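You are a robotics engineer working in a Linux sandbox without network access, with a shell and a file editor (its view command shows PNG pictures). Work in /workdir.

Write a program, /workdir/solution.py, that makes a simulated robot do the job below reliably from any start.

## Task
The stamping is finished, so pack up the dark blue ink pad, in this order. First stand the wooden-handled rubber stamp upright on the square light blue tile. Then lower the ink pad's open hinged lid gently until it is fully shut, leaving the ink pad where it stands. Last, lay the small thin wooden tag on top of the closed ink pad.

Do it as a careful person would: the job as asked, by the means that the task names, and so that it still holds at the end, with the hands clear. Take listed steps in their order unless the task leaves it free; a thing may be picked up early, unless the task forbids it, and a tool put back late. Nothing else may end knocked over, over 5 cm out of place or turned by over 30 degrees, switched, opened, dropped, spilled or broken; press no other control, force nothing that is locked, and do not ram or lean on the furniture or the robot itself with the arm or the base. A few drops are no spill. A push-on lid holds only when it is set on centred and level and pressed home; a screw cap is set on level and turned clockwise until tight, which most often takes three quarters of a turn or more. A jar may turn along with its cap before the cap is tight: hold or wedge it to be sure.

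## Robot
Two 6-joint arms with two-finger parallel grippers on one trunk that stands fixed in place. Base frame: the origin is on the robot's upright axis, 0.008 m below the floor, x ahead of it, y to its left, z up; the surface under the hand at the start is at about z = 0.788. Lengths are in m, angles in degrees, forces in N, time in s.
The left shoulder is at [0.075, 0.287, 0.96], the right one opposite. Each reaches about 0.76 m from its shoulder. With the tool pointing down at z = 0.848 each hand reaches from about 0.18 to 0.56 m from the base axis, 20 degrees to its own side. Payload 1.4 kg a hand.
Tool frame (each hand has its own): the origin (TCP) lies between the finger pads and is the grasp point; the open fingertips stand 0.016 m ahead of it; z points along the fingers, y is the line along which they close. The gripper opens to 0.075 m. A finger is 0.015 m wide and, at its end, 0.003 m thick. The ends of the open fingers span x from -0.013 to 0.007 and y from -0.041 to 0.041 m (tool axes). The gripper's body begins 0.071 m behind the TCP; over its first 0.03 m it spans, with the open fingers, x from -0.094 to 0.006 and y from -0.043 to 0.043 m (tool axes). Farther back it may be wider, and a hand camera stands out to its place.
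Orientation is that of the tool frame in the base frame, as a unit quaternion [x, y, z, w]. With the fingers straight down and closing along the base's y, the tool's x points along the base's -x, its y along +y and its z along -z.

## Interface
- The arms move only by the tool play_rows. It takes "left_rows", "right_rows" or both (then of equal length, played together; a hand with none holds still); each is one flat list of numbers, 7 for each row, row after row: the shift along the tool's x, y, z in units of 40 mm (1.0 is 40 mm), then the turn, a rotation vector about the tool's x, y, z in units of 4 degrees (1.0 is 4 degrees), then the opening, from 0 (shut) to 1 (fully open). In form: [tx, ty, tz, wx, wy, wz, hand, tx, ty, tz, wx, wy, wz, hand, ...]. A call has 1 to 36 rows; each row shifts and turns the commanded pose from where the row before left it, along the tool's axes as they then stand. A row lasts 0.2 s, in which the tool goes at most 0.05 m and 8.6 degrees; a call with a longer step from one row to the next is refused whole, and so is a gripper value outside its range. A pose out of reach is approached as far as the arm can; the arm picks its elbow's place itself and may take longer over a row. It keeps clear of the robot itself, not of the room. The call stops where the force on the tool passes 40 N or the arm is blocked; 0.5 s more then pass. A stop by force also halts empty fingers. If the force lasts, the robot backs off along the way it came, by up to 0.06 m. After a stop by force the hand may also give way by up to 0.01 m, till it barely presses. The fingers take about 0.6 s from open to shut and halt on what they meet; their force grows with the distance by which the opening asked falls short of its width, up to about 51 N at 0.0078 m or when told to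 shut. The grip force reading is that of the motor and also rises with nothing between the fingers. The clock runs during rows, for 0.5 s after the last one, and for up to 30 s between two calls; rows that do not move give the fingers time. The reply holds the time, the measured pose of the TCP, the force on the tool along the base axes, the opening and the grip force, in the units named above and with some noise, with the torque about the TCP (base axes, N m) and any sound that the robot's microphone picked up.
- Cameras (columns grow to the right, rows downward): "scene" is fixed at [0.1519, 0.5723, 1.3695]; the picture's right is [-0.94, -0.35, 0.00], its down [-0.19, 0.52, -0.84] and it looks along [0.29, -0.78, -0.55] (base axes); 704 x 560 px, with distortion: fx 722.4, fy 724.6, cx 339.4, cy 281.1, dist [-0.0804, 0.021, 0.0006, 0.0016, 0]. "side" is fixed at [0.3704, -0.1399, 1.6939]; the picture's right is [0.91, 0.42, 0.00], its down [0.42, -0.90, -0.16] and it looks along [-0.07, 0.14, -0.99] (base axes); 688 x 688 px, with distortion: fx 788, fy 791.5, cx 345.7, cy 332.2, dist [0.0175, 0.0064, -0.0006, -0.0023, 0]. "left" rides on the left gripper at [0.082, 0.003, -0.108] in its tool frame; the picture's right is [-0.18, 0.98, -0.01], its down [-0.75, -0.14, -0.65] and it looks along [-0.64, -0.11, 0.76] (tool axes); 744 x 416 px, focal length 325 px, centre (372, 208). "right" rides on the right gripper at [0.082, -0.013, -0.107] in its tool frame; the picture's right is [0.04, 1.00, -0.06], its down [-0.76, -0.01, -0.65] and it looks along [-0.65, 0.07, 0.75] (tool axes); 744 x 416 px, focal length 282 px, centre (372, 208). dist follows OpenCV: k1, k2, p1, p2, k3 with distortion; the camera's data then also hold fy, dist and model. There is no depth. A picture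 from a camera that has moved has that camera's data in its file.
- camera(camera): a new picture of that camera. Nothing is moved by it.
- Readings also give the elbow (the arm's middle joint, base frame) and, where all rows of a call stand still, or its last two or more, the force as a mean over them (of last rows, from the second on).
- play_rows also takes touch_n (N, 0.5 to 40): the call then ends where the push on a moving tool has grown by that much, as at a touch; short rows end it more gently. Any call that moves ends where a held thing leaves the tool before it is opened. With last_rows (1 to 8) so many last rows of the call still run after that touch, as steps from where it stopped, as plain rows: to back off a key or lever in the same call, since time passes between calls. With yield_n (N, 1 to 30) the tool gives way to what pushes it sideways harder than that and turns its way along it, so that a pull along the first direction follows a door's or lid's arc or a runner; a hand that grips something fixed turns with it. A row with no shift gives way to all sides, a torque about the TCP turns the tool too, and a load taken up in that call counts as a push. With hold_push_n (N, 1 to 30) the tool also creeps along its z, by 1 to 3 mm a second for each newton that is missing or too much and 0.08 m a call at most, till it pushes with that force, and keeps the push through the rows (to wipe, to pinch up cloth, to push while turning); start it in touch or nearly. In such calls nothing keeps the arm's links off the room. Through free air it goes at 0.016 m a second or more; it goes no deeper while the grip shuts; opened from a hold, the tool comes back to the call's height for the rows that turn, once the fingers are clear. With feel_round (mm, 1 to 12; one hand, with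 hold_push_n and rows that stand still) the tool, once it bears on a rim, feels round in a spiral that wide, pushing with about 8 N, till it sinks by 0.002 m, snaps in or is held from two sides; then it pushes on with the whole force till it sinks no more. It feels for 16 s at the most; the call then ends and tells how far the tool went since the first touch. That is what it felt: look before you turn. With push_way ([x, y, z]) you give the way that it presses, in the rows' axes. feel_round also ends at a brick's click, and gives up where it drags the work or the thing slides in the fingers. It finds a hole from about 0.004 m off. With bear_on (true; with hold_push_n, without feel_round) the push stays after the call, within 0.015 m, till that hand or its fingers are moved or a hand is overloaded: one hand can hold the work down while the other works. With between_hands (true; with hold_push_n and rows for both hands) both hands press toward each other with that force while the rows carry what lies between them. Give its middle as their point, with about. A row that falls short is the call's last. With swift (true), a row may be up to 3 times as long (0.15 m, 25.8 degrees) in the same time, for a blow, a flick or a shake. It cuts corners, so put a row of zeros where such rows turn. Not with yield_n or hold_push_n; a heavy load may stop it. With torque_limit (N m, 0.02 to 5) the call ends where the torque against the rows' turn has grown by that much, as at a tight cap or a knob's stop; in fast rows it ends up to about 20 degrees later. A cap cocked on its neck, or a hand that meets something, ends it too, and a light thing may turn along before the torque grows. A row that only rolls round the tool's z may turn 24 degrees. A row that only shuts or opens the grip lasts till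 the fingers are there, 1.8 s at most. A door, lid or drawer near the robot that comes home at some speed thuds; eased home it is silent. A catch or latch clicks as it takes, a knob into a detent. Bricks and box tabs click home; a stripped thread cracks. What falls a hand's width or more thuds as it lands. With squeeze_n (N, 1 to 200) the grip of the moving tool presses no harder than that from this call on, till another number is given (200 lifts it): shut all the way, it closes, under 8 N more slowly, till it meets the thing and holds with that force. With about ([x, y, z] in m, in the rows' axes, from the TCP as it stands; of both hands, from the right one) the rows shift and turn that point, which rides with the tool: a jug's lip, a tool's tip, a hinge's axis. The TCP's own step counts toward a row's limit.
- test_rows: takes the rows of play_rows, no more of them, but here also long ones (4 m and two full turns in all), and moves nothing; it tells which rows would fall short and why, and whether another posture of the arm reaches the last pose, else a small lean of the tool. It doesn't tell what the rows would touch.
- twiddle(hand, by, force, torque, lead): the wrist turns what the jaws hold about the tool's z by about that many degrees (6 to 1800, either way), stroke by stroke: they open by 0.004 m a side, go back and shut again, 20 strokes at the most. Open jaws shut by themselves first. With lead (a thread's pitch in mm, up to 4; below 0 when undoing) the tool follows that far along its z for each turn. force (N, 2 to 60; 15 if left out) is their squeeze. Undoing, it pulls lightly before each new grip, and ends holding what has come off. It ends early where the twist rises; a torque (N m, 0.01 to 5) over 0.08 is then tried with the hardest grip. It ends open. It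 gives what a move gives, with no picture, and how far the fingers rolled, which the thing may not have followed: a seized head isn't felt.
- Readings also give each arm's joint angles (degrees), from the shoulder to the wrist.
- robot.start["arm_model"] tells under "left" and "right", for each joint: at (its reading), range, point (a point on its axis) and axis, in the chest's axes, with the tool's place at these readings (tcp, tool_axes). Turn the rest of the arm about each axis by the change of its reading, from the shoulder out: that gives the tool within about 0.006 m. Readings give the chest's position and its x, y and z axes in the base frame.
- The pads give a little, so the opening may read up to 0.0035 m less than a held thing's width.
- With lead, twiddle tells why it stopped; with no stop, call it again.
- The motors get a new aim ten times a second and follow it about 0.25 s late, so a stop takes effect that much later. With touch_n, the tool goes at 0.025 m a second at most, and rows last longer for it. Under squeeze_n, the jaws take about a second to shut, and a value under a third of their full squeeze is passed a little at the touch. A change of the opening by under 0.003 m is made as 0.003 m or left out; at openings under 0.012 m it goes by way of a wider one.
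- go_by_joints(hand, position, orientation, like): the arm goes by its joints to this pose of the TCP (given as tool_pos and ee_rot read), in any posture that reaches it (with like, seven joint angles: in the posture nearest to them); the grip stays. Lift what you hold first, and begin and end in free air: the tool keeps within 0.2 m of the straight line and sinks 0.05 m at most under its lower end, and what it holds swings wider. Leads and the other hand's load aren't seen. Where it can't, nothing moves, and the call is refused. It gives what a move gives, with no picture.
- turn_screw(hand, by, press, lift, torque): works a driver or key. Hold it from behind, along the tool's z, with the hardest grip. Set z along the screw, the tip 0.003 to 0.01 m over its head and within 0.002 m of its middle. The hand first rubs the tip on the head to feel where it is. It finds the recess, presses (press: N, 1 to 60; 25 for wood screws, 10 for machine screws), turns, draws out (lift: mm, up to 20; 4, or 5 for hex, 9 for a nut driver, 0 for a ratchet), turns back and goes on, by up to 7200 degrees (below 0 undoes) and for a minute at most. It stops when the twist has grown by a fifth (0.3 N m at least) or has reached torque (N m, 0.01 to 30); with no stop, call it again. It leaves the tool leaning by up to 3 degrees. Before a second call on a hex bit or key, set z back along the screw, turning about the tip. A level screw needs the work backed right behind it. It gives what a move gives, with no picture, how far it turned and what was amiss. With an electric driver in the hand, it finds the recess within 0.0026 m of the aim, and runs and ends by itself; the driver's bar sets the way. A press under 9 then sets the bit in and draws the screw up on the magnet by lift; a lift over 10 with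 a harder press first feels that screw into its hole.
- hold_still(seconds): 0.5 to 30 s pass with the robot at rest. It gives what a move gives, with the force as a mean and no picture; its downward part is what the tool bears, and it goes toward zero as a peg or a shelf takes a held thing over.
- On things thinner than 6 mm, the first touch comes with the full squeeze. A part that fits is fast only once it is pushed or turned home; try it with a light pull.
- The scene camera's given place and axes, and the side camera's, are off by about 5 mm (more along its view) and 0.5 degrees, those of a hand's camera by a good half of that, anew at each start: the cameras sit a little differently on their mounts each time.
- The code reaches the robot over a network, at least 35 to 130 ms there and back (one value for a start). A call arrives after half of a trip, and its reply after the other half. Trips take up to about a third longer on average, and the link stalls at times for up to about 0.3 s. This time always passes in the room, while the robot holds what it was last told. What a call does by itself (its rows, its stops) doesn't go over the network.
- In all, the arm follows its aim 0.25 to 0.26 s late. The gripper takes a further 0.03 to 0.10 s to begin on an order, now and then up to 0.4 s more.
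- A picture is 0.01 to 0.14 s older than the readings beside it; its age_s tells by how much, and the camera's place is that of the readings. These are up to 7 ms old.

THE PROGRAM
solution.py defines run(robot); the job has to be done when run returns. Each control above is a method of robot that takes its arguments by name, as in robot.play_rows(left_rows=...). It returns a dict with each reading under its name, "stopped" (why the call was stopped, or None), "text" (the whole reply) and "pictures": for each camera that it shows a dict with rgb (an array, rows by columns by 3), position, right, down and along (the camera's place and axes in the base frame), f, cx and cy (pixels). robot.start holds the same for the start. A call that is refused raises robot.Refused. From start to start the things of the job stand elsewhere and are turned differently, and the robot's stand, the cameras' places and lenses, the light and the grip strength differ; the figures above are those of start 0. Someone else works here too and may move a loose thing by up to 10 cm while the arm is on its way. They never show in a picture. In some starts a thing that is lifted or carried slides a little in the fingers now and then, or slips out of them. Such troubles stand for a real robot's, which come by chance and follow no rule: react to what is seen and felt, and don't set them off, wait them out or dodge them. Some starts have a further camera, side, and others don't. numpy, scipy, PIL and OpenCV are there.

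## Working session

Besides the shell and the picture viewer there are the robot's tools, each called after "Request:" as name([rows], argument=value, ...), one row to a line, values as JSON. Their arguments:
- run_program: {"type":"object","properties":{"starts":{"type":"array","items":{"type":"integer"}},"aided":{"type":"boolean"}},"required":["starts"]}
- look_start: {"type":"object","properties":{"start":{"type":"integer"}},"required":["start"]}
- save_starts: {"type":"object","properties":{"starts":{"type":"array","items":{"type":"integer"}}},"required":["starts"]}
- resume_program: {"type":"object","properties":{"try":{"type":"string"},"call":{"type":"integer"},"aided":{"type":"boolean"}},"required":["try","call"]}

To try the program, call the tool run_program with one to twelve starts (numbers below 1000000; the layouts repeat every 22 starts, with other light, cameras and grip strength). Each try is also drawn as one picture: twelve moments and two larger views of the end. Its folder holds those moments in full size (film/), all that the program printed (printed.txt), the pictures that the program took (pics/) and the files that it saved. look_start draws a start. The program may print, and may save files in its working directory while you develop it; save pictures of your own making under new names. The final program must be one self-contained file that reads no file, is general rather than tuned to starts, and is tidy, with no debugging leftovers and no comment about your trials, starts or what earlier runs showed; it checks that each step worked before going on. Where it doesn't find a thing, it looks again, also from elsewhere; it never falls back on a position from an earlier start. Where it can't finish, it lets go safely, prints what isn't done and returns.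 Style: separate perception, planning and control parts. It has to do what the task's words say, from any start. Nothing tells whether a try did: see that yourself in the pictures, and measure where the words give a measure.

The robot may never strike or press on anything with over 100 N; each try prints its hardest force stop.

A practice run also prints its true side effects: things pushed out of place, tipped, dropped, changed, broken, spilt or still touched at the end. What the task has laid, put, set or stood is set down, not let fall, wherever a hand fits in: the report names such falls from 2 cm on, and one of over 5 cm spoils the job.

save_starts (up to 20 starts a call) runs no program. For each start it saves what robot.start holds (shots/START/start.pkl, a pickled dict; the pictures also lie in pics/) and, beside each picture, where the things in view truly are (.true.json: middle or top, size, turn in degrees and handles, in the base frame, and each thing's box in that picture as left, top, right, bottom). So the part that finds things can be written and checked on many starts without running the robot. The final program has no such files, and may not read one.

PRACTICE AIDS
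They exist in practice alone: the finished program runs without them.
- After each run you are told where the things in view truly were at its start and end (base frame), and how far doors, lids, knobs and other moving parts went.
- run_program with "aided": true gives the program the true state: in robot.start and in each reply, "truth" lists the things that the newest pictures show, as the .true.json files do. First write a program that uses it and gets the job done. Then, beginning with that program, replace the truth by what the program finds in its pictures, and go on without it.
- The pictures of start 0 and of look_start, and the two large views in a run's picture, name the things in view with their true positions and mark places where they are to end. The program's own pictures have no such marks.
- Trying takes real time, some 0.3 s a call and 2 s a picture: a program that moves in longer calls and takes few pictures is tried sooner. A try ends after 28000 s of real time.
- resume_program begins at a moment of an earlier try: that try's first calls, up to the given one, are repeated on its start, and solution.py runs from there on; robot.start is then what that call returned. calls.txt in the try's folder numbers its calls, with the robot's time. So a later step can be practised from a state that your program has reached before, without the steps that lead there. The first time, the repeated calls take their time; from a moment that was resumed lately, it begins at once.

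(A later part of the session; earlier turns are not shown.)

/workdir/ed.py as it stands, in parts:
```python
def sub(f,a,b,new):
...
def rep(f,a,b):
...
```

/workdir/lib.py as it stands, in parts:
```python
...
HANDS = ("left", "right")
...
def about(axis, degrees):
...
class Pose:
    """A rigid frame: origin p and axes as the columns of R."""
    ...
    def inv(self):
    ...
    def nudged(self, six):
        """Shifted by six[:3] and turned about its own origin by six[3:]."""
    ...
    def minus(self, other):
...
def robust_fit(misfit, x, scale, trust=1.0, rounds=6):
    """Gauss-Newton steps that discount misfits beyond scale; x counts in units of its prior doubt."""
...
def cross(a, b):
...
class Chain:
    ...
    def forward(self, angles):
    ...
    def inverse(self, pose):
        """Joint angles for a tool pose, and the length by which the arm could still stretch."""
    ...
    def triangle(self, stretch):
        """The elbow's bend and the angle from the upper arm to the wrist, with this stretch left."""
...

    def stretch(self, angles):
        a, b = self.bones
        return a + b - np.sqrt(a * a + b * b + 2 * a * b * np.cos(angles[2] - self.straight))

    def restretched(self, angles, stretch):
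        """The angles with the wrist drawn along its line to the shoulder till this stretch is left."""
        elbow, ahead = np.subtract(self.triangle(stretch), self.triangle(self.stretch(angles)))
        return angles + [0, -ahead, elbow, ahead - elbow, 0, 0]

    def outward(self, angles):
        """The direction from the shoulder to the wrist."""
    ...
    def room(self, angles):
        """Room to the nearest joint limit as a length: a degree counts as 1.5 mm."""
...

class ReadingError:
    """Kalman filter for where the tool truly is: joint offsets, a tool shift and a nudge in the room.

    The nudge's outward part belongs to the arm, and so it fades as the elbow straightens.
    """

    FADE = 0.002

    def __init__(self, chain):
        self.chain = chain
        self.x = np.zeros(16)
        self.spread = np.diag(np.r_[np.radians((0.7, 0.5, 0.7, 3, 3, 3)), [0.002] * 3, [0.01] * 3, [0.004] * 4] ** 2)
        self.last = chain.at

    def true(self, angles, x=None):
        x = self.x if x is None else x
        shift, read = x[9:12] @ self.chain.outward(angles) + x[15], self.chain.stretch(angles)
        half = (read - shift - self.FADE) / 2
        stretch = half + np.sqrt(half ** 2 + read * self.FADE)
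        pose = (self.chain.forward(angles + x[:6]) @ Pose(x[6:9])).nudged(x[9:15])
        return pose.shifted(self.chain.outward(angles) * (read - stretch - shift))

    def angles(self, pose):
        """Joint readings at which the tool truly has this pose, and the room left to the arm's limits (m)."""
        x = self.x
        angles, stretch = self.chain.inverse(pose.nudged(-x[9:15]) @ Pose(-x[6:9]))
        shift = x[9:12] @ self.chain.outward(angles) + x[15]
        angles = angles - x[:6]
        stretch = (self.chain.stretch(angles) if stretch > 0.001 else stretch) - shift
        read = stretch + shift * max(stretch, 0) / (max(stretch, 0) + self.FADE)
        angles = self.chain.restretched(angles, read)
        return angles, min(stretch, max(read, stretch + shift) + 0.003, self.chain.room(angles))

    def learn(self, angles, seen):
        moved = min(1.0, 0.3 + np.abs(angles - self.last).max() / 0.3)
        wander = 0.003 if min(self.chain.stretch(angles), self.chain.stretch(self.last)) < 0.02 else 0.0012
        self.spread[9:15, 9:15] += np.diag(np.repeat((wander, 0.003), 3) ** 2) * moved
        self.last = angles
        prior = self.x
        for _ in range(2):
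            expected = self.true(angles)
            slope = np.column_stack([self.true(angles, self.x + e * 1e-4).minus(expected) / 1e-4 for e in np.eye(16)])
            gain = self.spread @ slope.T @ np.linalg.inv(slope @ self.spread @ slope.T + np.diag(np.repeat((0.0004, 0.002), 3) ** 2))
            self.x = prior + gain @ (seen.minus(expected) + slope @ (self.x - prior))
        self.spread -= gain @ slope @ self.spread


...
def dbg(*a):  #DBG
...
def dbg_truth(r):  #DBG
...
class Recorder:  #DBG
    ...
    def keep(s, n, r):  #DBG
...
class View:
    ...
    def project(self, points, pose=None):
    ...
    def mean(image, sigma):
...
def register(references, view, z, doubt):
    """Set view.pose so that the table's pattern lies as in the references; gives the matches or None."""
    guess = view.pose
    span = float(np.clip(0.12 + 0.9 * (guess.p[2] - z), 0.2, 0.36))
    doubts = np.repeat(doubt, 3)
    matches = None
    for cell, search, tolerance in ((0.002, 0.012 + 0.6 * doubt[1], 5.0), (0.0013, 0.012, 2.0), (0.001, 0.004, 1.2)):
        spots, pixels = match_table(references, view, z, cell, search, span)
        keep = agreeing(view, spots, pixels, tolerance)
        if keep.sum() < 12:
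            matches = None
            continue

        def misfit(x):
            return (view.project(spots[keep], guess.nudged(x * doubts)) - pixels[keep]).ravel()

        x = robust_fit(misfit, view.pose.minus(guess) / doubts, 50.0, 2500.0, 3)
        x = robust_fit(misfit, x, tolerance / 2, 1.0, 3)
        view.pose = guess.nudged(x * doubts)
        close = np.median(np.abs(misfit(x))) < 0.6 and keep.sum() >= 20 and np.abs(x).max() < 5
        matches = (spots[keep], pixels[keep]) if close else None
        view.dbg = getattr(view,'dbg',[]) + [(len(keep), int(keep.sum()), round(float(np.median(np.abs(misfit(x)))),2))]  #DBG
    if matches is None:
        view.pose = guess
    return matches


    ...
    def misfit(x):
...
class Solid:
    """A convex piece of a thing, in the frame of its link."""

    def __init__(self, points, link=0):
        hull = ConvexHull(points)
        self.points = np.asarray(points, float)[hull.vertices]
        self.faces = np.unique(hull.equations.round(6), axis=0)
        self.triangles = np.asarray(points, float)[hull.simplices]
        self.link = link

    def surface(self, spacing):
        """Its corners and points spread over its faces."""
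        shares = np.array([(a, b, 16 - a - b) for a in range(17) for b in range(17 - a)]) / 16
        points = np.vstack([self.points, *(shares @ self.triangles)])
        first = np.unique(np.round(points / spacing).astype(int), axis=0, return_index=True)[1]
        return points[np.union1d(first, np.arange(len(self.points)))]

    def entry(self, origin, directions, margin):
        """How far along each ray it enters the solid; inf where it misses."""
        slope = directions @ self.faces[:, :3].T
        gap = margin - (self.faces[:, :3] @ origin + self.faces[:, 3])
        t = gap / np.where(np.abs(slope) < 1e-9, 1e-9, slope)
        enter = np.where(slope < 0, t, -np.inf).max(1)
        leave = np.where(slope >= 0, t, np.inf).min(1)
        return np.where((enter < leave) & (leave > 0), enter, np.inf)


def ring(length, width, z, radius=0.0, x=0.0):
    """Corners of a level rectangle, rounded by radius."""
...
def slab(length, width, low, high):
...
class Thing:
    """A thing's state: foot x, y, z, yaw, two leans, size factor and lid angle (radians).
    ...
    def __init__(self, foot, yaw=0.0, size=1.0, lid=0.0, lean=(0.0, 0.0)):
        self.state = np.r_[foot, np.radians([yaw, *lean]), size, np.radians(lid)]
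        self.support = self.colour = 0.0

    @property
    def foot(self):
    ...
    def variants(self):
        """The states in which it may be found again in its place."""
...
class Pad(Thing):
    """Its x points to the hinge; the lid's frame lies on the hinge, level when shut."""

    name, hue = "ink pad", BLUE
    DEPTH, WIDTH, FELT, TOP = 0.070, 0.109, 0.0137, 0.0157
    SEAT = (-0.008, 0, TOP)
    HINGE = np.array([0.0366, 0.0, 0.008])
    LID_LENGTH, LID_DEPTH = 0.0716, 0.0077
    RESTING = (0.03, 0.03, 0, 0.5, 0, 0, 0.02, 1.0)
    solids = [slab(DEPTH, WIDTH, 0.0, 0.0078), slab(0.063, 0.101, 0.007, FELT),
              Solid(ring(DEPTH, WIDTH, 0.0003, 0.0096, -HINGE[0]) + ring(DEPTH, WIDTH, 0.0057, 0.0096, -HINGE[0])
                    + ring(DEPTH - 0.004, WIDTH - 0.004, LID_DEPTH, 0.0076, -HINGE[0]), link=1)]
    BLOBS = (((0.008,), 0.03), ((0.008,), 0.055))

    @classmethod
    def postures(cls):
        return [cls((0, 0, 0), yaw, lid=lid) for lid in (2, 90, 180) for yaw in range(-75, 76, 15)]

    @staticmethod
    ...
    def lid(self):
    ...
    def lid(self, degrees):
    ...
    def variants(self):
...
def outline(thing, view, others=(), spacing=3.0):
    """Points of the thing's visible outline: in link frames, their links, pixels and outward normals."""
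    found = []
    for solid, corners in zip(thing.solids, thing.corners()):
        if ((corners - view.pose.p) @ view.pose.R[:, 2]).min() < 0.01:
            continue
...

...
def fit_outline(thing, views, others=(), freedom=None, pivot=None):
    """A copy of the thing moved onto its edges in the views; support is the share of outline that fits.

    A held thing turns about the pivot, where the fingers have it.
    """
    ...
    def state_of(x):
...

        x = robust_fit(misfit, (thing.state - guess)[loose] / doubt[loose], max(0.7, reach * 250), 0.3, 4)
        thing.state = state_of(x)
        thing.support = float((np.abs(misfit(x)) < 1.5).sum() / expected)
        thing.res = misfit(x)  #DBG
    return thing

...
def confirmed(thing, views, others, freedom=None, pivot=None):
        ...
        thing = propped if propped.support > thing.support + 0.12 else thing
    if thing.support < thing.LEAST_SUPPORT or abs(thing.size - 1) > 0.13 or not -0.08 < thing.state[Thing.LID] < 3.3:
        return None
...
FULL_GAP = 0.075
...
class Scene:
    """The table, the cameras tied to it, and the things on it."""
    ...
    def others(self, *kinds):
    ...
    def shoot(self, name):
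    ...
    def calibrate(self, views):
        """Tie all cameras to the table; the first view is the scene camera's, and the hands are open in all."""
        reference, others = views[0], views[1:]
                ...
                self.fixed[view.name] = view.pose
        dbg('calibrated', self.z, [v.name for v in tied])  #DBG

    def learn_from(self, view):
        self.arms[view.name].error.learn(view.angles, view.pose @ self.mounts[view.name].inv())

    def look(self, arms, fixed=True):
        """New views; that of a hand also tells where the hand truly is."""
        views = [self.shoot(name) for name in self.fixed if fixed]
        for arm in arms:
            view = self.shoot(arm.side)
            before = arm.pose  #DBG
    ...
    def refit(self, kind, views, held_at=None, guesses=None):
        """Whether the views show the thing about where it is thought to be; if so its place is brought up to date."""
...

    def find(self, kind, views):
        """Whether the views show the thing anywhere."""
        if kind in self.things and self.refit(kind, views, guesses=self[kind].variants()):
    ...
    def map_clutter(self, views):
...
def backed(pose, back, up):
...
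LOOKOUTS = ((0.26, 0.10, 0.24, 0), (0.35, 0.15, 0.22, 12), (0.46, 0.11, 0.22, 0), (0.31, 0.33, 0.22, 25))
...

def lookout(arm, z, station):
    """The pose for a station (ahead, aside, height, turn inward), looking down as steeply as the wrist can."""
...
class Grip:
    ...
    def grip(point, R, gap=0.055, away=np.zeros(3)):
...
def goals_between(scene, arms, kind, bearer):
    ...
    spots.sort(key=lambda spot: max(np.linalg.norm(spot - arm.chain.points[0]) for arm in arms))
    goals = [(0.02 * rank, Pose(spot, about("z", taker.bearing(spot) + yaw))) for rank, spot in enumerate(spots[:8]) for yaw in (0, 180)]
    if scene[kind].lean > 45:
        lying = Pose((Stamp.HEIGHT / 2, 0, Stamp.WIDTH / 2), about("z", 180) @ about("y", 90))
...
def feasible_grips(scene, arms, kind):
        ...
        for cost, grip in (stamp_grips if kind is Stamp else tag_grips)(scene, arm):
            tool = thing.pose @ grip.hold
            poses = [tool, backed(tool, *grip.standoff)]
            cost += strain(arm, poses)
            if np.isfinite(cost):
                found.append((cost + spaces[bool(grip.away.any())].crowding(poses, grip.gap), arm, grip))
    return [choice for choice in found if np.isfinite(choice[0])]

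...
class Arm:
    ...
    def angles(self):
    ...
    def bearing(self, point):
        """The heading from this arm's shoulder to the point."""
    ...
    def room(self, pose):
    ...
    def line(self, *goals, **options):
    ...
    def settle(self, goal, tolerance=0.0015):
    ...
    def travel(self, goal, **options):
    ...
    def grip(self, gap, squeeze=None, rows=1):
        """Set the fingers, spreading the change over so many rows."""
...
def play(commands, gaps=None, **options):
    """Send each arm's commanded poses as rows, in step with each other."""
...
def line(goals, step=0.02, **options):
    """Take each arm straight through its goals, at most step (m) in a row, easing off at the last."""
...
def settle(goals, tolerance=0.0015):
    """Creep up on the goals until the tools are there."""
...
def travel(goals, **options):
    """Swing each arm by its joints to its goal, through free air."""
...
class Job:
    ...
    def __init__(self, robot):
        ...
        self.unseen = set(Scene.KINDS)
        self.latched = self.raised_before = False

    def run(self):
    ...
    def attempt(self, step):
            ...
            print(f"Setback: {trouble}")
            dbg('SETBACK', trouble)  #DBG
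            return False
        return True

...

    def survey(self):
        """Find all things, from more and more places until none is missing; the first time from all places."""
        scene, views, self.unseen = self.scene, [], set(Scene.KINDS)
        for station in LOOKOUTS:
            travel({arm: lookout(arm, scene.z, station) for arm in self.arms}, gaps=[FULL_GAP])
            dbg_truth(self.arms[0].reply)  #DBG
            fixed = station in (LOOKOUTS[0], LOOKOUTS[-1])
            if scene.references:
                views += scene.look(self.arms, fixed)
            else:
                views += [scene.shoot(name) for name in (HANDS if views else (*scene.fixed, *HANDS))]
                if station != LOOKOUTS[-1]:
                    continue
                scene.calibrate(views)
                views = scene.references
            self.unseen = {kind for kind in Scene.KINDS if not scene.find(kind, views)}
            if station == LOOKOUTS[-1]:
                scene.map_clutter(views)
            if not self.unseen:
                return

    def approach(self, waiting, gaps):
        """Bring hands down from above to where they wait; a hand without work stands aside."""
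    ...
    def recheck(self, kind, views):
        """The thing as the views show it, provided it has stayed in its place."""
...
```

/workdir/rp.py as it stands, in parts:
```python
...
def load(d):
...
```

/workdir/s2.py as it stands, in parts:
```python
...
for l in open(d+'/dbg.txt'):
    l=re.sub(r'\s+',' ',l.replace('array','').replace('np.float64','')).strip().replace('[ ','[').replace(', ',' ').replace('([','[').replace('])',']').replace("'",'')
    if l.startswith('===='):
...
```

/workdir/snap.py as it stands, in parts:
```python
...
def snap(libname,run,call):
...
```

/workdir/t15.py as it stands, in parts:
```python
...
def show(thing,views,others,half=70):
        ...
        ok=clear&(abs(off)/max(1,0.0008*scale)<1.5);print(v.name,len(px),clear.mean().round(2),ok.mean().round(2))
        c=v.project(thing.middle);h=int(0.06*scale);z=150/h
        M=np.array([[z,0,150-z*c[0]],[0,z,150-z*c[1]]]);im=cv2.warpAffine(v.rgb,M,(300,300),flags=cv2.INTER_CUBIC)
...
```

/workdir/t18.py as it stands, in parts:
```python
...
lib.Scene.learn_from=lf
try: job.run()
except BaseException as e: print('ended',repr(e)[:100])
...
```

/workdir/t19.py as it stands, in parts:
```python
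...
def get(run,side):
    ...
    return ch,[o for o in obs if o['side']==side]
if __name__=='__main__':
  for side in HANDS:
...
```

```bash
cd /workdir && grep -h "^S l" runs/037_start19/dbg.txt | tr -s ' '; for s in 19 6 7 8 17; do for h in l r; do echo $s $h; grep -h "^S $h" runs/037_start$s/dbg.txt | tr -s ' ' | sed -n '1p;5p;7p;8p;10p' | cut -d']' -f1-2 | cut -c5-; done; done | tail -54
```

```text
S l elb 62.9 read 46.7 true 38.2 [-0.4 2.8 -4.8 5.1 -0.8 0.7] [-1.1 1.1 -8.1 -0.4 3.2 0.4] 220 [ 0. -0. -0.5]
S l elb 54.1 read 31.6 true 23.1 [-0.3 3.4 -5.9 5.6 -0.8 0.8] [-0.8 1.3 -8.3 -0.4 3.2 0.4] 190 [ 0.1 1.1 -0.1]
S l elb 48.5 read 23.5 true 14.9 [-0.3 4.1 -7.2 6.3 -0.7 0.8] [-1. 0.5 -8.5 -0.4 3.2 0.3] 182 [ 0.1 -0. 0.2]
S l elb 43.6 read 17.4 true 9.5 [-0.2 4.4 -7.8 6.6 -0.7 0.8] [-1.6 0.8 -9.2 -0.5 3.3 0.3] 182 [ 0. 0.7 -0.4]
S l elb 40.0 read 13.4 true 6.5 [-0.3 4.5 -8. 6.8 -0.7 0.8] [ -2.9 1. -10.7 -0.4 3.5 0.3] 178 [-0.2 0.4 -1.1]
S l elb 35.7 read 9.4 true 3.7 [-0.3 4.7 -8.2 7.1 -0.8 0.8] [ -4.3 0.5 -12.6 -0.5 3.7 0.2] 182 [ 0.3 -0.1 -0.1]
S l elb 31.2 read 5.9 true 1.7 [-0.1 4.8 -8.1 7. -0.8 0.9] [ -6. -0.7 -14.8 -0.5 3.9 0.2] 180 [ 0. 0.8 -0.4]
S l elb 27.2 read 3.5 true 0.6 [-0. 4.8 -8. 7.1 -0.8 0.9] [ -7.9 -1.7 -16.6 -0.5 4.1 0.2] 182 [-0.2 -0.3 -0.7]
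S l elb 23.3 read 1.8 true 0.0 [ 0.1 5.2 -8.6 7.5 -0.9 0.9] [ -8.9 -2. -18. -0.6 4.2 -0. ] 179 [ 0.2 0.1 -0.5]
S l elb 20.8 read 1.0 true 0.1 [ 0.1 3.5 -5.1 5.7 -0.9 1. ] [ -9.7 -2.1 -18.7 -0.6 4.3 -0.1] 183 [ 0.1 0.1 -0.4]
S l elb 26.9 read 3.4 true 0.9 [ 0. 4.1 -6.3 6.2 -0.8 1. ] [ -8.6 -1.2 -17.3 -0.5 4.1 0.1] 190 [-0.2 0.6 -0.1]
S l elb 36.7 read 10.3 true 4.7 [-0.1 4.4 -7.4 6.6 -0.8 0.9] [ -4.6 -0.1 -12.8 -0.5 3.8 0.2] 199 [0.1 0.7 0. ]
S l elb 52.5 read 29.2 true 21.1 [-0.2 3.5 -5.8 5.6 -0.8 0.8] [-1.7 0.3 -9.7 -0.5 3.3 0.2] 209 [ 0.2 0.5 -0.1]
19 r
elb 63.1 read 47.1 true 48.1 [-0.1 -0.7 0.6 0.4 0.5 2.1] [-2.6 -1.6 1.7 1. 0.4 -1.8
elb 40.3 read 13.8 true 14.1 [ 0. -0.5 0.3 0.5 0.6 2.1] [-2.5 -0.4 1.6 0.9 0.5 -1.9
elb 32.4 read 6.8 true 6.8 [ 0. -0.4 0. 0.6 0.7 2.1] [-2.6 -0. 1.3 0.9 0.6 -1.9
elb 29.3 read 4.7 true 4.9 [ 0. -0.4 0.3 0.5 0.6 2.1] [-2.4 -0.6 1.5 0.9 0.5 -1.9
elb 23.4 read 1.8 true 1.7 [ 0. -0.2 -0.2 0.8 0.7 2.1] [-2.4 -0.5 1.5 0.9 0.5 -1.9
6 l
elb 63.2 read 47.3 true 53.5 [-0.8 -2.3 3.2 -2.1 -0.8 -2.1] [-2.7 7.3 5.5 0.7 -1.3 -1.4
elb 39.9 read 13.4 true 19.7 [-0.7 -3.4 5.6 -3.4 -0.7 -2.1] [-2.8 7.9 5.2 0.7 -1.2 -1.3
elb 33.9 read 8.0 true 14.5 [-0.7 -4.1 7.1 -4.1 -0.8 -2.2] [-2.9 7.6 5.1 0.7 -1.2 -1.4
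elb 30.9 read 5.8 true 12.5 [-0.7 -4.6 8.2 -4.7 -0.8 -2.2] [-3. 7.8 4.8 0.7 -1.2 -1.4
elb 24.4 read 2.2 true 8.1 [-0.7 -5.2 9.6 -5.5 -0.8 -2.2] [-2.2 6.9 3.8 0.7 -1.1 -1.4
6 r
elb 62.7 read 46.4 true 30.2 [-0.9 6.3 -9.5 10.7 -1.8 0.8] [ -3.4 -3.1 -24.6 0.4 7.7 -0. 
elb 39.9 read 13.4 true 4.0 [ -1. 7.3 -11.9 12.4 -1.9 1. ] [-10.8 -6.4 -29. 0.4 8.2 -0.2
elb 33.4 read 7.6 true 0.4 [ -0.9 8.8 -15. 14.3 -1.7 1.1] [-13.3 -6.9 -30.2 0.4 8.3 -0.3
elb 29.7 read 5.0 true -1.4 [ -1. 9.3 -15.9 14.9 -1.7 1.1] [-14.4 -7.9 -30.2 0.3 8.4 -0.4
elb 23.0 read 1.7 true -2.3 [-1. 6.1 -9.2 11.5 -1.6 1.1] [-16.8 -8.6 -32. 0.3 8.5 -0.6
7 l
elb 63.7 read 48.2 true 41.3 [-0.7 2. -3.8 4.8 -1. -1.5] [-2.1 5.8 -4.8 1. 2.7 -1. 
elb 40.7 read 14.2 true 8.2 [-0.7 3.3 -6.5 6.1 -0.9 -1.5] [-2.9 6.2 -5.9 0.9 2.8 -1. 
elb 33.6 read 7.7 true 3.4 [-0.4 3.5 -6.7 6.4 -1. -1.4] [-5.3 4.2 -7.4 1. 3. -1.2
elb 30.7 read 5.6 true 2.4 [-0.2 3.1 -5.8 6. -1. -1.4] [-6.9 1.9 -8.6 0.9 3.1 -1.5
elb 23.6 read 1.9 true 1.0 [ 0.3 1.7 -2.8 4.6 -0.9 -1.3] [-10.6 -3.1 -11.1 1. 3.4 -1.8
7 r
elb 62.7 read 46.3 true 31.5 [ 0.9 5.3 -8.7 10. 2.1 -0.8] [ -5.5 1.6 -18.9 -3.1 6.2 -0.1
elb 39.2 read 12.6 true 5.3 [ 0.6 4.9 -8.9 10.8 2. -0.8] [-14.1 -2.7 -19.7 -3.1 6.4 -0.4
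elb 32.0 read 6.5 true 1.4 [ 0.5 5.2 -9.8 11.5 1.9 -0.8] [-16.6 -4.2 -19.9 -3.1 6.5 -0.5
elb 29.3 read 4.7 true 0.5 [ 0.5 5.4 -10.2 11.8 2. -0.8] [-17.5 -4.6 -19.8 -3.2 6.5 -0.5
elb 21.7 read 1.2 true -0.4 [ 0.4 4.2 -7.9 10.8 1.9 -0.8] [-20.1 -6. -20.3 -3. 6.5 -0.5
8 l
elb 63.9 read 48.6 true 51.9 [-0. -1. 1.7 -1.6 0. 0.8] [-0.7 -0.1 1.8 -0.7 -0.8 0.6
elb 38.7 read 12.2 true 15.1 [ 0.1 -1.5 2.9 -2.1 0. 0.8] [-0.8 -0.8 1.8 -0.7 -0.7 0.5
elb 34.2 read 8.2 true 11.1 [ 0.1 -1.8 3.4 -2.3 0. 0.8] [-0.6 -0.6 1.9 -0.7 -0.7 0.5
elb 30.2 read 5.3 true 8.3 [ 0.1 -2.1 4.1 -2.8 0. 0.8] [-0.8 -0.5 1.7 -0.7 -0.7 0.5
elb 22.0 read 1.3 true 4.1 [-0. -3.1 6.2 -3.8 0. 0.8] [-0.3 -0.3 1.4 -0.7 -0.6 0.6
8 r
elb 62.9 read 46.7 true 52.8 [-0.2 -2. 3.1 -2.7 -0.5 -1.2] [-1.3 -1. 4.1 -0.2 -1.6 1.1
elb 39.5 read 13.0 true 18.4 [-0.2 -2.8 5. -3.6 -0.5 -1.2] [-0.8 -1. 3.7 -0.2 -1.5 1.1
elb 32.4 read 6.8 true 12.2 [-0.2 -3.4 6.3 -4.3 -0.5 -1.2] [-0.6 -1.1 3.8 -0.2 -1.5 1. 
elb 29.5 read 4.9 true 10.1 [-0.2 -3.8 7. -4.6 -0.5 -1.2] [-1. -0.7 3.9 -0.2 -1.5 1.1
elb 21.0 read 1.0 true 5.2 [-0.1 -4.5 9.1 -5.8 -0.5 -1.2] [ 0.3 0.1 2.2 -0.3 -1.4 1.2
17 l
elb 62.2 read 45.4 true 54.0 [ 0.5 -2.9 4.4 -3.6 1.1 -0.1] [-3.6 -1.8 6.1 0.4 -2.1 0.1
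elb 38.3 read 11.8 true 20.4 [ 0.5 -4.5 7.8 -5.3 1.1 -0.1] [-3.7 -2.2 6.2 0.4 -2.2 0.1
elb 29.7 read 5.0 true 12.4 [ 0.3 -5. 9.2 -6.1 1.1 -0. ] [-1.9 0.1 4.9 0.5 -2. 0.4
elb 27.8 read 3.9 true 10.1 [ 0. -4.6 8.7 -5.8 0.9 -0.1] [-0.4 2.1 3.9 0.4 -1.8 0.4
elb 19.2 read 0.6 true 4.1 [-0.4 -4.5 9. -6. 1. -0.1] [ 2.9 5.9 2.9 0.5 -1.7 0.9
17 r
elb 62.8 read 46.6 true 44.2 [ 0.3 0.9 -1.3 1.8 0.1 -2.4] [-2.2 0.9 -4.2 -2.1 1.1 1.9
elb 39.7 read 13.2 true 10.5 [ 0.4 1.8 -2.9 2.6 0.2 -2.4] [-2.1 1.1 -4.5 -2. 1.2 1.9
elb 32.4 read 6.8 true 4.2 [ 0.3 2.3 -4.1 3.2 0.1 -2.4] [-2. 1. -4.7 -2. 1.2 1.9
elb 28.3 read 4.2 true 1.7 [ 0.3 2.8 -5.1 3.9 0.1 -2.4] [-2.2 0.8 -4.9 -2. 1.2 1.9
elb 22.9 read 1.6 true 0.3 [ 0.4 3. -5.5 4. 0.2 -2.4] [-3.2 1.1 -5.3 -2. 1.2 1.9
```

```bash
cd /workdir && cp solution.py lib37.py && sed -i 's/^try: job.run()/lib.Recorder=lambda r,d:r\ntry: lib.run(fake)/' t18.py && time (printf '%s\n' "lib37 037_start19" "lib37 037_start6" "lib37 037_start7" "lib37 037_start8" "lib37 037_start17" "lib33 033_start29" "lib32 032_start30" "lib32 032_start39" "lib32 032_start18" "lib33 033_start37" "lib33 033_start38" "lib35 035_start6" | xargs -P2 -L1 python3 t18.py 2>&1 | grep -v "^Setback\|^The")
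```

```text
/workdir/runs/037_start19 33
/workdir/runs/037_start6 34
/workdir/runs/037_start7 33
/workdir/runs/037_start8 34
/workdir/runs/037_start17 34
/workdir/runs/033_start29 48
/workdir/runs/032_start30 42
/workdir/runs/032_start39 46
/workdir/runs/033_start37 40
/workdir/runs/032_start18 46
ended AssertionError((54, 'camera', 'play_rows'))
/workdir/runs/035_start6 20
/workdir/runs/033_start38 46
real	5m1.651s
user	9m12.510s
sys	0m12.593s
```

```bash
cd /workdir && cat > t20.py <<'E'
import glob,sys
from t19 import *
class New(ReadingError):
    CAP=np.radians(8); W=(0.0012,0.003); WS=0.002; N=(0.01,0.012); DECAY=1.0; SIG=0.5; DC=2
    def __init__(s,chain):
        s.chain=chain; s.x=np.zeros(22)
        s.spread=np.diag(np.r_[np.radians((0.7,0.5,0.7,3,3,3)),[0.002]*3,np.repeat(s.N,3),np.repeat((0.001,0.002),3),np.radians(s.DC)]**2); s.last=chain.at
    def true(s,angles,x=None):
        x=s.x if x is None else x; c=s.chain
        base=c.forward(angles+x[:6]); wrist=c.tool.inv()@c.wrist
        shift=(base.nudged(x[9:15])@wrist-base@wrist)@c.outward(angles)
        read=c.stretch(angles); bend=angles[2]-c.straight
        ends=[c.stretch([0,0,c.straight+max(0,bend+k*(s.CAP+x[21]))]) for k in(-1,1)]
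        share=(read-np.clip(read-shift,*ends))/shift if abs(shift)>1e-9 else 1
        return (base@Pose(x[6:9])).nudged(x[9:15]*share+x[15:21])
    def learn(s,angles,seen,noise=0):
        moved=min(1.0,0.3+np.abs(angles-s.last).max()/0.3)
        w=s.WS if min(s.chain.stretch(angles),s.chain.stretch(s.last))<0.02 else s.W[0]
        s.spread[15:21,15:21]+=np.diag(np.repeat((w,s.W[1]),3)**2)*moved
        s.last=angles; prior=s.x; n=len(prior)
        for _ in range(2):
            e=s.true(angles)
            J=np.column_stack([s.true(angles,s.x+d*1e-4).minus(e)/1e-4 for d in np.eye(n)])
            G=s.spread@J.T@np.linalg.inv(J@s.spread@J.T+np.diag(np.repeat((0.0004,0.002),3)**2)+noise*s.SIG**2)
            s.x=prior+G@(seen.minus(e)+J@(s.x-prior))
        s.spread-=G@J@s.spread
def noise(o):
    tool=Pose(o['p'],o['R']);m=tool.inv()@Pose(*o['cam'])
    def px(d):
        c=(tool.nudged(d)@m).inv()@o['spots'];return (c[:,:2]/c[:,2:]*o['f']).ravel()
    J=np.column_stack([(px(e*1e-5)-px(e*0))/1e-5 for e in np.eye(6)]);return np.linalg.inv(J.T@J)
DATA=[]
for f in sorted(glob.glob('sn/obs_*')):
    for side in HANDS:
        ch,obs=get(f[7:-4],side)
        for o in obs:o['n']=noise(o)
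        DATA.append((f[7:-4],side,ch,obs))
def ev(K,name,verbose=False,**k):
    K=type('K',(K,),k);near,far=[],[]
    for run,side,ch,obs in DATA:
        F=K(ch);row=[]
        for o in obs:
            P=Pose(o['p'],o['R']);e=np.linalg.norm(F.true(o['q']).p-P.p)*1e3
            if o['call']>14 and np.trace(o['n'][:3,:3])**.5<0.0012:
                isfar=ch.stretch(o['q'])<0.022
                if isfar or o['p'][2]<0.89: (far if isfar else near).append(e); row.append('%.0f%s'%(e,'*'*int(isfar)))
            F.learn(o['q'],P,*([o['n']] if issubclass(K,New) else []))
        if verbose and '*' in ''.join(row): print(run,side,' '.join(row),F.x[9:12]*1e3)
    print(name,k,*['n%d rms %.2f p90 %.1f max %.1f |'%(len(a),np.sqrt(np.mean(np.square(a))),np.percentile(a,90),max(a)) for a in(near,far)])
if __name__=='__main__':
    print([ (round(np.trace(o['n'][:3,:3])**.5*1e3,1)) for r,s,c,obs in DATA if r=='036_start19' and s=='left' for o in obs])
    ev(ReadingError,'old',1);ev(New,'new',1)
E
python3 t20.py | sed 's/np.float64//g'
```

```text
[(3.0), (1.6), (0.6), (6.3), (5.5), (8.1), (7.6), (1.7), (0.2), (0.1), (0.2), (0.1), (5.6), (3.7), (2.6), (2.5), (2.8)]
032_start18 right 6* 2 1 1 4 1 [-10.4  -2.9  -2.1]
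032_start30 left 4 3 3 1 1 2 2 3* 1 1 1 0 1 1 1 2 0 1 [-2.6  2.2  2.4]
032_start39 left 4* 1 1 [-6.4  1.5 -2.4]
036_start13 right 1 1 1 1 1 1 4* 3 1 1 1 0 [9.7 3.6 0.3]
036_start19 left 19* 14 14* 11 [14.9 -6.2 13.2]
036_start19 right 6 1* 2 1 0 2 2 2 2* 2 1 1 1 1 1 1 1 [-1.7 -1.9  4.3]
036_start9 right 1 1 0 1 2 1 2* 1 [-0.1  0.2  2.8]
037_start17 left 1* 0* 1* 2* 3* 4* 1* 3* 6* [-10.1   1.3  -2.5]
037_start17 right 1* 0* 0* 1* 1* 0* 1* 2* 1* [ 2.1  4.8 -1.2]
037_start19 left 0* 1* 3* 3* 1* 2* 1* 1* 3* [ 9.9 -0.1  0.5]
037_start19 right 1* 0* 1* 1* 1* 1* 0* 1* 0* [-2.4 -0.6 -0.7]
037_start6 left 0* 0* 0* 0* 0* 0* 2* 1* 1* [-7.4  5.2 -0.9]
037_start6 right 2* 1* 1* 1* 1* 1* 0* 1* 0* [16.7  3.2 -8.9]
037_start7 left 0* 0* 1* 2* 3* 2* 4* 2* 6* [ 7.2 -2.7 -2.6]
037_start7 right 1* 1* 1* 1* 2* 1* 1* 2* 1* [11.3  5.2 -3.4]
037_start8 left 0* 1* 1* 1* 0* 0* 1* 2* 2* [-3.6 -0.9 -2.6]
037_start8 right 0* 0* 1* 1* 0* 1* 2* 2* 0* [-5.7  0.4 -1.3]
old {} n191 rms 2.04 p90 2.3 max 13.9 | n99 rms 3.02 p90 3.1 max 19.1 |
032_start18 right 6* 2 1 2 6 1 [-10.4  -3.8  -1.6]
032_start30 left 3 3 3 1 1 2 2 3* 1 1 1 0 1 1 1 2 0 1 [-4.1  1.7  2.1]
032_start39 left 3* 1 1 [-6.5  1.7 -1.2]
036_start13 right 1 1 1 1 1 1 3* 2 1 1 1 0 [9.5 1.9 1.4]
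036_start19 left 17* 18 11* 9 [15.5  0.   7.5]
036_start19 right 5 1* 2 1 1 1 2 2 3* 2 1 1 1 1 1 1 1 [-2.  -2.7  2.2]
036_start9 right 1 1 0 1 2 1 2* 1 [0.2 0.4 3. ]
037_start17 left 1* 0* 1* 2* 3* 4* 1* 2* 5* [-8.2 -4.3  1.7]
037_start17 right 1* 0* 0* 1* 1* 1* 1* 2* 1* [ 3.2  5.3 -2.4]
037_start19 left 1* 1* 3* 3* 1* 1* 0* 1* 3* [9.9 0.9 7.2]
037_start19 right 1* 0* 1* 1* 1* 1* 0* 1* 0* [-0.1 -1.2 -0. ]
037_start6 left 0* 0* 0* 0* 0* 1* 1* 1* 1* [-4.9  3.3  1.7]
037_start6 right 2* 0* 1* 1* 1* 1* 1* 1* 2* [24.2  2.9  1. ]
037_start7 left 1* 0* 2* 3* 3* 2* 3* 1* 5* [8.6 5.3 3.1]
037_start7 right 1* 0* 1* 0* 1* 2* 1* 1* 1* [21.2  9.1 -0.1]
037_start8 left 0* 1* 1* 1* 0* 0* 1* 2* 1* [-2.5 -0.5 -0. ]
037_start8 right 0* 0* 1* 1* 1* 1* 2* 2* 0* [-4.5 -0.2  1.6]
new {} n191 rms 2.10 p90 2.4 max 17.9 | n99 rms 2.62 p90 2.8 max 16.8 |
```

```bash
cd /workdir && python3 - <<'E'
import glob,re,numpy as np
R=[]
for f in glob.glob('runs/0[23]*/dbg.txt'):
    for l in open(f):
        m=re.match(r'look (\w+) \((\d+), (\d+), ([\d.]+)\) (\w+) \[(.*)\]',l)
        if m: R.append((int(m[2]),int(m[3]),float(m[4]),m[5]=='True',np.linalg.norm([float(x) for x in m[6].split()[:3]])))
R=np.array(R,float);print(len(R),(R[:,3]==0).sum());R=R[R[:,3]>0]
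for lo,hi in((20,35),(35,50),(50,80),(80,130),(130,999)):
    print(lo,hi,end=': ')
    for a,b in((0,.15),(.15,.22),(.22,.3),(.3,.4),(.4,.6)):
        s=R[(R[:,1]>=lo)&(R[:,1]<hi)&(R[:,2]>=a)&(R[:,2]<b),4]
        print('n%4d med %.1f max %4.1f |'%(len(s),np.median(s),s.max()) if len(s) else ' '*23+'|',end=' ')
    print()
E
cat > t21.py <<'E'
from t20 import *
for d in DATA:
    if d[0]=='036_start19': d[3][:]=[o for o in d[3] if o['call']!=95 and o['call']<170]
ev(ReadingError,'old')
for k in (dict(),dict(WS=0.0012),dict(WS=0.0008,W=(0.0008,0.002)),dict(WS=0.0012,SIG=1.0),dict(WS=0.0012,DC=0.5),dict(WS=0.0012,N=(0.01,0.02))): ev(New,'new',**k)
ev(New,'new',1,WS=0.0012)
E
python3 t21.py | grep -v "^03[2]\|start13\|start9"
```

```text
1643 2
20 35: n   1 med 0.7 max  0.7 | n   4 med 2.1 max  5.0 |                        |                        | n   1 med 24.5 max 24.5 | 
35 50:                        | n   3 med 4.9 max 10.2 | n   1 med 5.7 max  5.7 | n   1 med 2.9 max  2.9 | n   2 med 9.8 max 13.7 | 
50 80: n  40 med 1.6 max  8.2 | n   8 med 2.6 max 11.7 | n   3 med 4.6 max  5.4 | n   3 med 6.0 max  6.4 | n   1 med 4.0 max  4.0 | 
80 130: n  90 med 1.4 max 16.5 | n  13 med 1.5 max  5.1 | n   1 med 3.4 max  3.4 |                        |                        | 
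130 999: n1352 med 1.1 max 18.3 | n  94 med 1.0 max  5.0 | n  23 med 1.0 max 13.5 |                        |                        | 
old {} n188 rms 2.12 p90 2.3 max 14.1 | n99 rms 2.67 p90 3.1 max 13.5 |
new {} n188 rms 1.69 p90 2.4 max 10.1 | n99 rms 2.26 p90 2.8 max 14.4 |
new {'WS': 0.0012} n188 rms 1.66 p90 2.4 max 9.2 | n99 rms 2.16 p90 2.8 max 13.7 |
new {'WS': 0.0008, 'W': (0.0008, 0.002)} n188 rms 1.65 p90 2.3 max 8.4 | n99 rms 2.30 p90 3.0 max 13.5 |
new {'WS': 0.0012, 'SIG': 1.0} n188 rms 1.69 p90 2.4 max 9.9 | n99 rms 2.14 p90 3.1 max 13.3 |
new {'WS': 0.0012, 'DC': 0.5} n188 rms 1.66 p90 2.4 max 9.3 | n99 rms 2.16 p90 2.8 max 13.6 |
new {'WS': 0.0012, 'N': (0.01, 0.02)} n188 rms 1.66 p90 2.3 max 9.2 | n99 rms 2.22 p90 3.0 max 13.8 |
036_start19 left 14* 9 3* 4 [15.6  3.2 10.1]
036_start19 right 5 1* 2 1 0 1 2 2 3* 2 1 1 1 1 [-1.8 -2.5  1.6]
037_start17 left 1* 0* 1* 2* 3* 4* 1* 1* 4* [-7.7 -7.2  3.2]
037_start17 right 1* 0* 0* 1* 1* 1* 1* 2* 1* [ 3.1  5.3 -3. ]
037_start19 left 1* 1* 3* 3* 1* 1* 0* 1* 2* [9.8 1.5 8.6]
037_start19 right 1* 0* 1* 1* 1* 0* 0* 1* 0* [-0.  -1.2  0.1]
037_start6 left 0* 0* 0* 0* 0* 1* 2* 1* 1* [-5.3  3.2  1.9]
037_start6 right 2* 1* 1* 1* 1* 1* 1* 1* 2* [23.5  3.1  2.2]
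037_start7 left 1* 0* 2* 3* 3* 3* 3* 0* 4* [8.7 7.  3.9]
037_start7 right 1* 0* 1* 0* 1* 2* 1* 1* 1* [21.   9.1  0. ]
037_start8 left 0* 1* 1* 1* 0* 0* 1* 2* 1* [-2.8 -0.3  0.2]
037_start8 right 0* 0* 1* 1* 1* 1* 2* 2* 1* [-4.6 -1.   1.6]
new {'WS': 0.0012} n188 rms 1.66 p90 2.4 max 9.2 | n99 rms 2.16 p90 2.8 max 13.7 |
```

```bash
cd /workdir && cat > t22.py <<'E'
from t15 import *
job,views=snap.load('sn/p19.pkl');sc=job.scene
print(sc[Pad].foot*1e3,sc[Pad].lid)
show(sc[Pad],views,sc.others(Pad));a=np.array(Image.open('v/a.png'))
r=fit_outline(sc[Pad],views,sc.others(Pad),(0.03,0.03,0,0.5,0,0,0.003,1));print(r.foot*1e3,r.lid,r.support)
show(r,views,sc.others(Pad));b=np.array(Image.open('v/a.png'))
Image.fromarray(cv2.resize(np.vstack([a,b]),None,fx=1.5,fy=1.5)).save('v/a.png')
E
sed -i 's/h=int(0.06\*scale)/h=int(0.08*scale)/' t15.py; python3 t22.py
```

```text
[704.9 -79.1 786.4] 0.0
scene 101 1.0 0.68
[698.1 -78.3 786.4] -3.7343619357429145 0.9117647058823529
scene 96 1.0 0.67
```

View /workdir/v/a.png

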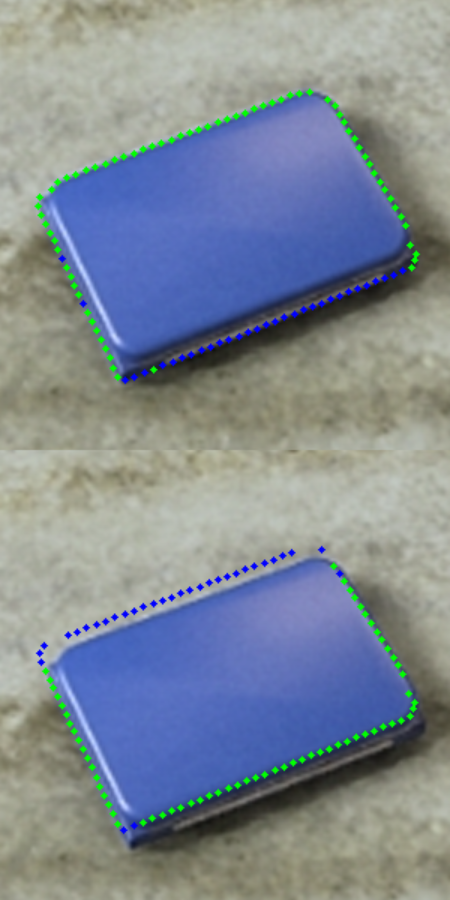

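```bash
cd /workdir && python3 - <<'E'
from ed import *
# --- shapes
rep('p2_shapes.py','''    """A convex piece of a thing, in the frame of its link."""

    def __init__(self, points, link=0):''','''    """A convex piece of a thing, in the frame of its link; one not of the thing's colour only hides its outline."""

    def __init__(self, points, link=0, coloured=True):''')
rep('p2_shapes.py','''        self.link = link
''','''        self.link, self.coloured = link, coloured
''')
rep('p2_shapes.py','''slab(0.063, 0.101, 0.007, FELT),
''','''slab(0.063, 0.101, 0.007, FELT),
              Solid(ring(0.003, 0.09, 0.0, x=HINGE[0]) + ring(0.003, 0.09, 0.009, x=HINGE[0]), coloured=False),
''')
rep('p2_shapes.py','''    """Its x points to the hinge; the lid's''','''    """Base, felt, hinge and lid. Its x points to the hinge; the lid's''')
rep('p2_shapes.py','''        if ((corners - view.pose.p) @ view.pose.R[:, 2]).min() < 0.01:''','''        if not solid.coloured or ((corners - view.pose.p) @ view.pose.R[:, 2]).min() < 0.01:''')
rep('p2_shapes.py','''        x = robust_fit(misfit, (thing.state - guess)[loose] / doubt[loose], max(0.7, reach * 250), 0.3, 4)
        thing.state = state_of(x)
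        thing.support = float((np.abs(misfit(x)) < 1.5).sum() / expected)
        thing.res = misfit(x)  #DBG
''','''        x = (thing.state - guess)[loose] / doubt[loose]
        thing.support = float((np.abs(misfit(x)) < 1.5).sum() / expected)
        thing.witnesses = sum(len(e[1]) >= 15 for e in edges)
        thing.state = state_of(robust_fit(misfit, x, max(0.7, reach * 250), 0.3, 4))
        thing.state[Thing.LID] = np.clip(thing.state[Thing.LID], 0, np.radians(182))
''')
rep('p2_shapes.py','''        self.support = self.colour = 0.0
''','''        self.support = self.colour = self.witnesses = 0
''')
rep('p2_shapes.py','''    """A copy of the thing moved onto its edges in the views; support is the share of outline that fits.

    A held''','''    """A copy of the thing moved onto its edges in the views.

    Its support is the share of outline that fits, its witnesses the number of views that show it.
    A held''')
rep('p2b_find.py',''' or not -0.08 < thing.state[Thing.LID] < 3.3:''',':')
# --- arm error
sub('p0b_chain.py','''    def stretch(self, angles):''','''    def restretched''','''    def stretch_at(self, bend):
        a, b = self.bones
        return a + b - np.sqrt(a * a + b * b + 2 * a * b * np.cos(bend))

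    def stretch(self, angles):
        return self.stretch_at(angles[2] - self.straight)

''')
sub('p0b_chain.py','class ReadingError',None,'''class ReadingError:
    """Kalman filter for where the tool truly is: joint offsets, a tool shift, a nudge in the room and a drift.

    The arm's joints make the nudge, and so it fades where a nearly straight elbow would need more than its play for it.
    """

    JOINTS, TOOL, NUDGE, DRIFT = slice(0, 6), slice(6, 9), slice(9, 15), slice(15, 21)
    ELBOW_PLAY = np.radians([-8, 8])

    def __init__(self, chain):
        self.chain = chain
        self.x = np.zeros(21)
        self.spread = np.diag(np.r_[np.radians((0.7, 0.5, 0.7, 3, 3, 3)), np.repeat((0.002, 0.01, 0.012, 0.001, 0.002), 3)] ** 2)
        self.wrist = chain.tool.inv() @ chain.wrist
        self.last = chain.at

    def outward_shift(self, angles, pose, x):
        nudge = x[self.NUDGE]
        return (nudge[:3] + cross(nudge[3:], pose.R @ self.wrist)) @ self.chain.outward(angles)

    def share(self, stretch, change):
        """How much of this change of the arm's stretch lies within the elbow's play."""
        ends = self.chain.stretch_at(np.maximum(self.chain.triangle(stretch)[0] + self.ELBOW_PLAY, 0))
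        return np.clip((np.clip(stretch + change, *ends) - stretch) / change, 0, 1) if abs(change) > 1e-6 else 1.0

    def true(self, angles, x=None):
        x = self.x if x is None else x
        angles = angles + x[self.JOINTS]
        pose = self.chain.forward(angles) @ Pose(x[self.TOOL])
        share = self.share(self.chain.stretch(angles), -self.outward_shift(angles, pose, x))
        return pose.nudged(x[self.NUDGE] * share + x[self.DRIFT])

    def angles(self, pose):
        """Joint readings at which the tool truly has this pose, and the room left to the arm's limits (m)."""
        def solve(share):
            return self.chain.inverse(pose.nudged(-self.x[self.NUDGE] * share - self.x[self.DRIFT]) @ Pose(-self.x[self.TOOL]))

        angles, read = solve(1.0)
        shift = self.outward_shift(angles, pose, self.x)
        stretch, share = read - shift, self.share(read - shift, shift)
        if share < 0.999:
            angles, read = solve(share)
        angles = angles - self.x[self.JOINTS]
        return angles, min(stretch, read + 0.003, self.chain.room(angles))

    def learn(self, angles, seen, noise):
        """Take in a seen pose of the tool, whose covariance is noise."""
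        moved = min(1.0, 0.3 + np.abs(angles - self.last).max() / 0.3)
        self.spread[self.DRIFT, self.DRIFT] += np.diag(np.repeat((0.0012, 0.003), 3) ** 2) * moved
        self.last = angles
        prior, noise = self.x, noise + np.diag(np.repeat((0.0004, 0.002), 3) ** 2)
        for _ in range(2):
            expected = self.true(angles)
            slope = np.column_stack([self.true(angles, self.x + e * 1e-4).minus(expected) / 1e-4 for e in np.eye(len(prior))])
            gain = self.spread @ slope.T @ np.linalg.inv(slope @ self.spread @ slope.T + noise)
            self.x = prior + gain @ (seen.minus(expected) + slope @ (self.x - prior))
        self.spread -= gain @ slope @ self.spread
''')
sub('p4_scene.py','''    def learn_from(self, view):''','''    def look(''','''    def learn_from(self, view):
        """Tell the arm where its camera saw itself, and how firmly the matched spots fix that."""
        mount, spots = self.mounts[view.name], view.matches[0]
        tool = view.pose @ mount.inv()
        slope = np.column_stack([(view.project(spots, tool.nudged(e * 1e-5) @ mount) - view.project(spots)).ravel() / 1e-5 for e in np.eye(6)])
        self.arms[view.name].error.learn(view.angles, tool, 0.6 ** 2 * np.linalg.inv(slope.T @ slope))

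''')
rep('p1_view.py','''np.median(np.abs(misfit(x))) < 0.6 and keep.sum() >= 20 and''','''np.median(np.abs(misfit(x))) < np.interp(keep.sum(), (50, 150), (0.3, 0.6)) and keep.sum() >= 25 and''')
# --- relay spots
rep('p5_plan.py','''    goals = [(0.02 * rank, Pose(spot, about("z", taker.bearing(spot) + yaw))) for rank, spot in enumerate(spots[:8]) for yaw in (0, 180)]
''','''    goals = [(0.02 * rank + abs(yaw) / 100, Pose(spot, about("z", taker.bearing(spot) + flip + yaw)))
             for (rank, spot), flip, yaw in product(enumerate(spots[:10]), (0, 180), (0, -25, 25))]
''')
# --- job
sub('p8_job.py','''    def survey(self):''','''    def approach(''','''    def survey(self):
        """Find all things, from more and more places until sure of them; at first and after a setback from all places."""
        scene, views, self.unseen = self.scene, [], set(Scene.KINDS)
        stations = lookout_order(scene)
        for station in stations:
            travel({arm: lookout(arm, scene.z, station) for arm in self.arms}, gaps=[FULL_GAP])
            dbg_truth(self.arms[0].reply)  #DBG
            last = station == stations[-1]
            if scene.references:
                views += scene.look(self.arms, fixed=last or not views)
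            else:
                views += [scene.shoot(name) for name in (HANDS if views else (*scene.fixed, *HANDS))]
                views = scene.calibrate(views) if last else views
            if last:
                self.unseen = {kind for kind in Scene.KINDS if not scene.find(kind, views)}
                scene.map_clutter(views)
            elif not self.in_doubt and all(scene.sure_of(kind, views) for kind in Scene.KINDS):
                self.unseen = set()
                break
        self.in_doubt = False

''')
rep('p8_job.py','''        self.latched = self.raised_before = False
''','''        self.in_doubt = True
        self.latched = self.raised_before = False
''')
rep('p8_job.py','''            dbg('SETBACK', trouble)  #DBG
''','''            dbg('SETBACK', trouble)  #DBG
            self.in_doubt = True
''')
rep('p4_scene.py','''        dbg('calibrated', self.z, [v.name for v in tied])  #DBG
''','''        dbg('calibrated', self.z, [v.name for v in tied])  #DBG
        return list(self.references)
''')
rep('p4_scene.py','''"""Tie all cameras to the table; the first view is the scene camera's, and the hands are open in all."""''','''"""Tie the cameras to the table and give the views tied; the first is the scene camera's, and the hands are open in all."""''')
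rep('p4_scene.py','''    def find(self, kind, views):
''','''    def sure_of(self, kind, views):
        """Whether two views or more clearly show the thing about where it is thought to be; else its place is left as it was."""
        before = self.things.get(kind)
        if before is None or not self.refit(kind, views, guesses=before.variants()):
            return False
        if self[kind].witnesses < 2 or self[kind].support < kind.LEAST_SUPPORT + 0.1:
            self.things[kind] = before
        return self[kind] is not before

    def find(self, kind, views):
''')
rep('p5_plan.py','''def lookout(arm, z, station):''','''def lookout_order(scene):
    """The stations, that with the best view of the pad first and the one out to the sides last."""
    ahead = scene[Pad].foot[0] - 0.2 if Pad in scene.things else 0.0
    return sorted(LOOKOUTS[:-1], key=lambda station: abs(station[0] - ahead)) + [LOOKOUTS[-1]]


def lookout(arm, z, station):''')
rep('p8_job.py','''        tool = thing.pose @ grip.hold
        near = backed(tool, *np.multiply(grip.standoff, 0.25))
        arm.line(near, step=0.008)
        arm.settle(near)
        thing = self.recheck(kind, scene.look([arm]))
''','''        for _ in range(3):
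            near = backed(thing.pose @ grip.hold, *np.multiply(grip.standoff, 0.25))
            arm.line(near, step=0.008)
            arm.settle(near)
            thing = self.recheck(kind, scene.look([arm]))
            if np.linalg.norm(arm.pose.p - near.p) < 0.004:
                break
''')
E
./b.sh; cp lib.py lib38.py; cat > t23.py <<'E'
from t19 import *
import time
exec(open('t20.py').read().split('def noise')[1].split('DATA=')[0].join(['def noise','']))
for run,side in (('036_start19','left'),('037_start17','left'),('037_start6','right')):
    ch,obs=get(run,side);F=ReadingError(ch);row=[]
    for o in obs:
        if o['call']==95 or o['call']>170: continue
        P=Pose(o['p'],o['R']);row.append(np.linalg.norm(F.true(o['q']).p-P.p)*1e3);F.learn(o['q'],P,noise(o)*.36)
    print(np.array(row))
    print(' inv',np.array([np.linalg.norm(F.true(F.angles(F.true(o['q']))[0]).p-F.true(o['q']).p)*1e3 for o in obs]))
t=time.time()
for _ in range(1000):F.angles(P)
print(time.time()-t)
E
python3 t23.py
```

```text
[ 3.   1.4  1.7  4.   3.2  2.   2.6 13.5  9.6  3.3  3.6  4.5  2.1  5.5]
 inv [0.  0.  0.1 0.  0.  0.  0.  0.4 0.4 0.  0.2 0.  0.  0.  0.  0.  0. ]
[3.2 1.4 1.1 0.8 3.  0.8 0.3 0.9 0.4 1.2 2.4 3.4 4.1 1.3 1.2 4.  0.7]
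 inv [0.  0.  0.  0.  0.  0.  0.  0.  0.  0.  0.2 0.3 0.6 1.2 0.4 0.  0. ]
[14.6  2.5  5.8  2.5  4.9  1.4  1.6  1.9  0.5  1.1  0.7  0.9  1.2  1.   0.5  1.5  2.2]
 inv [0.  0.  0.2 0.  0.  0.1 0.1 0.1 0.2 0.3 0.4 0.5 0.4 0.  0.5 0.2 0.1]
0.28473949432373047
```

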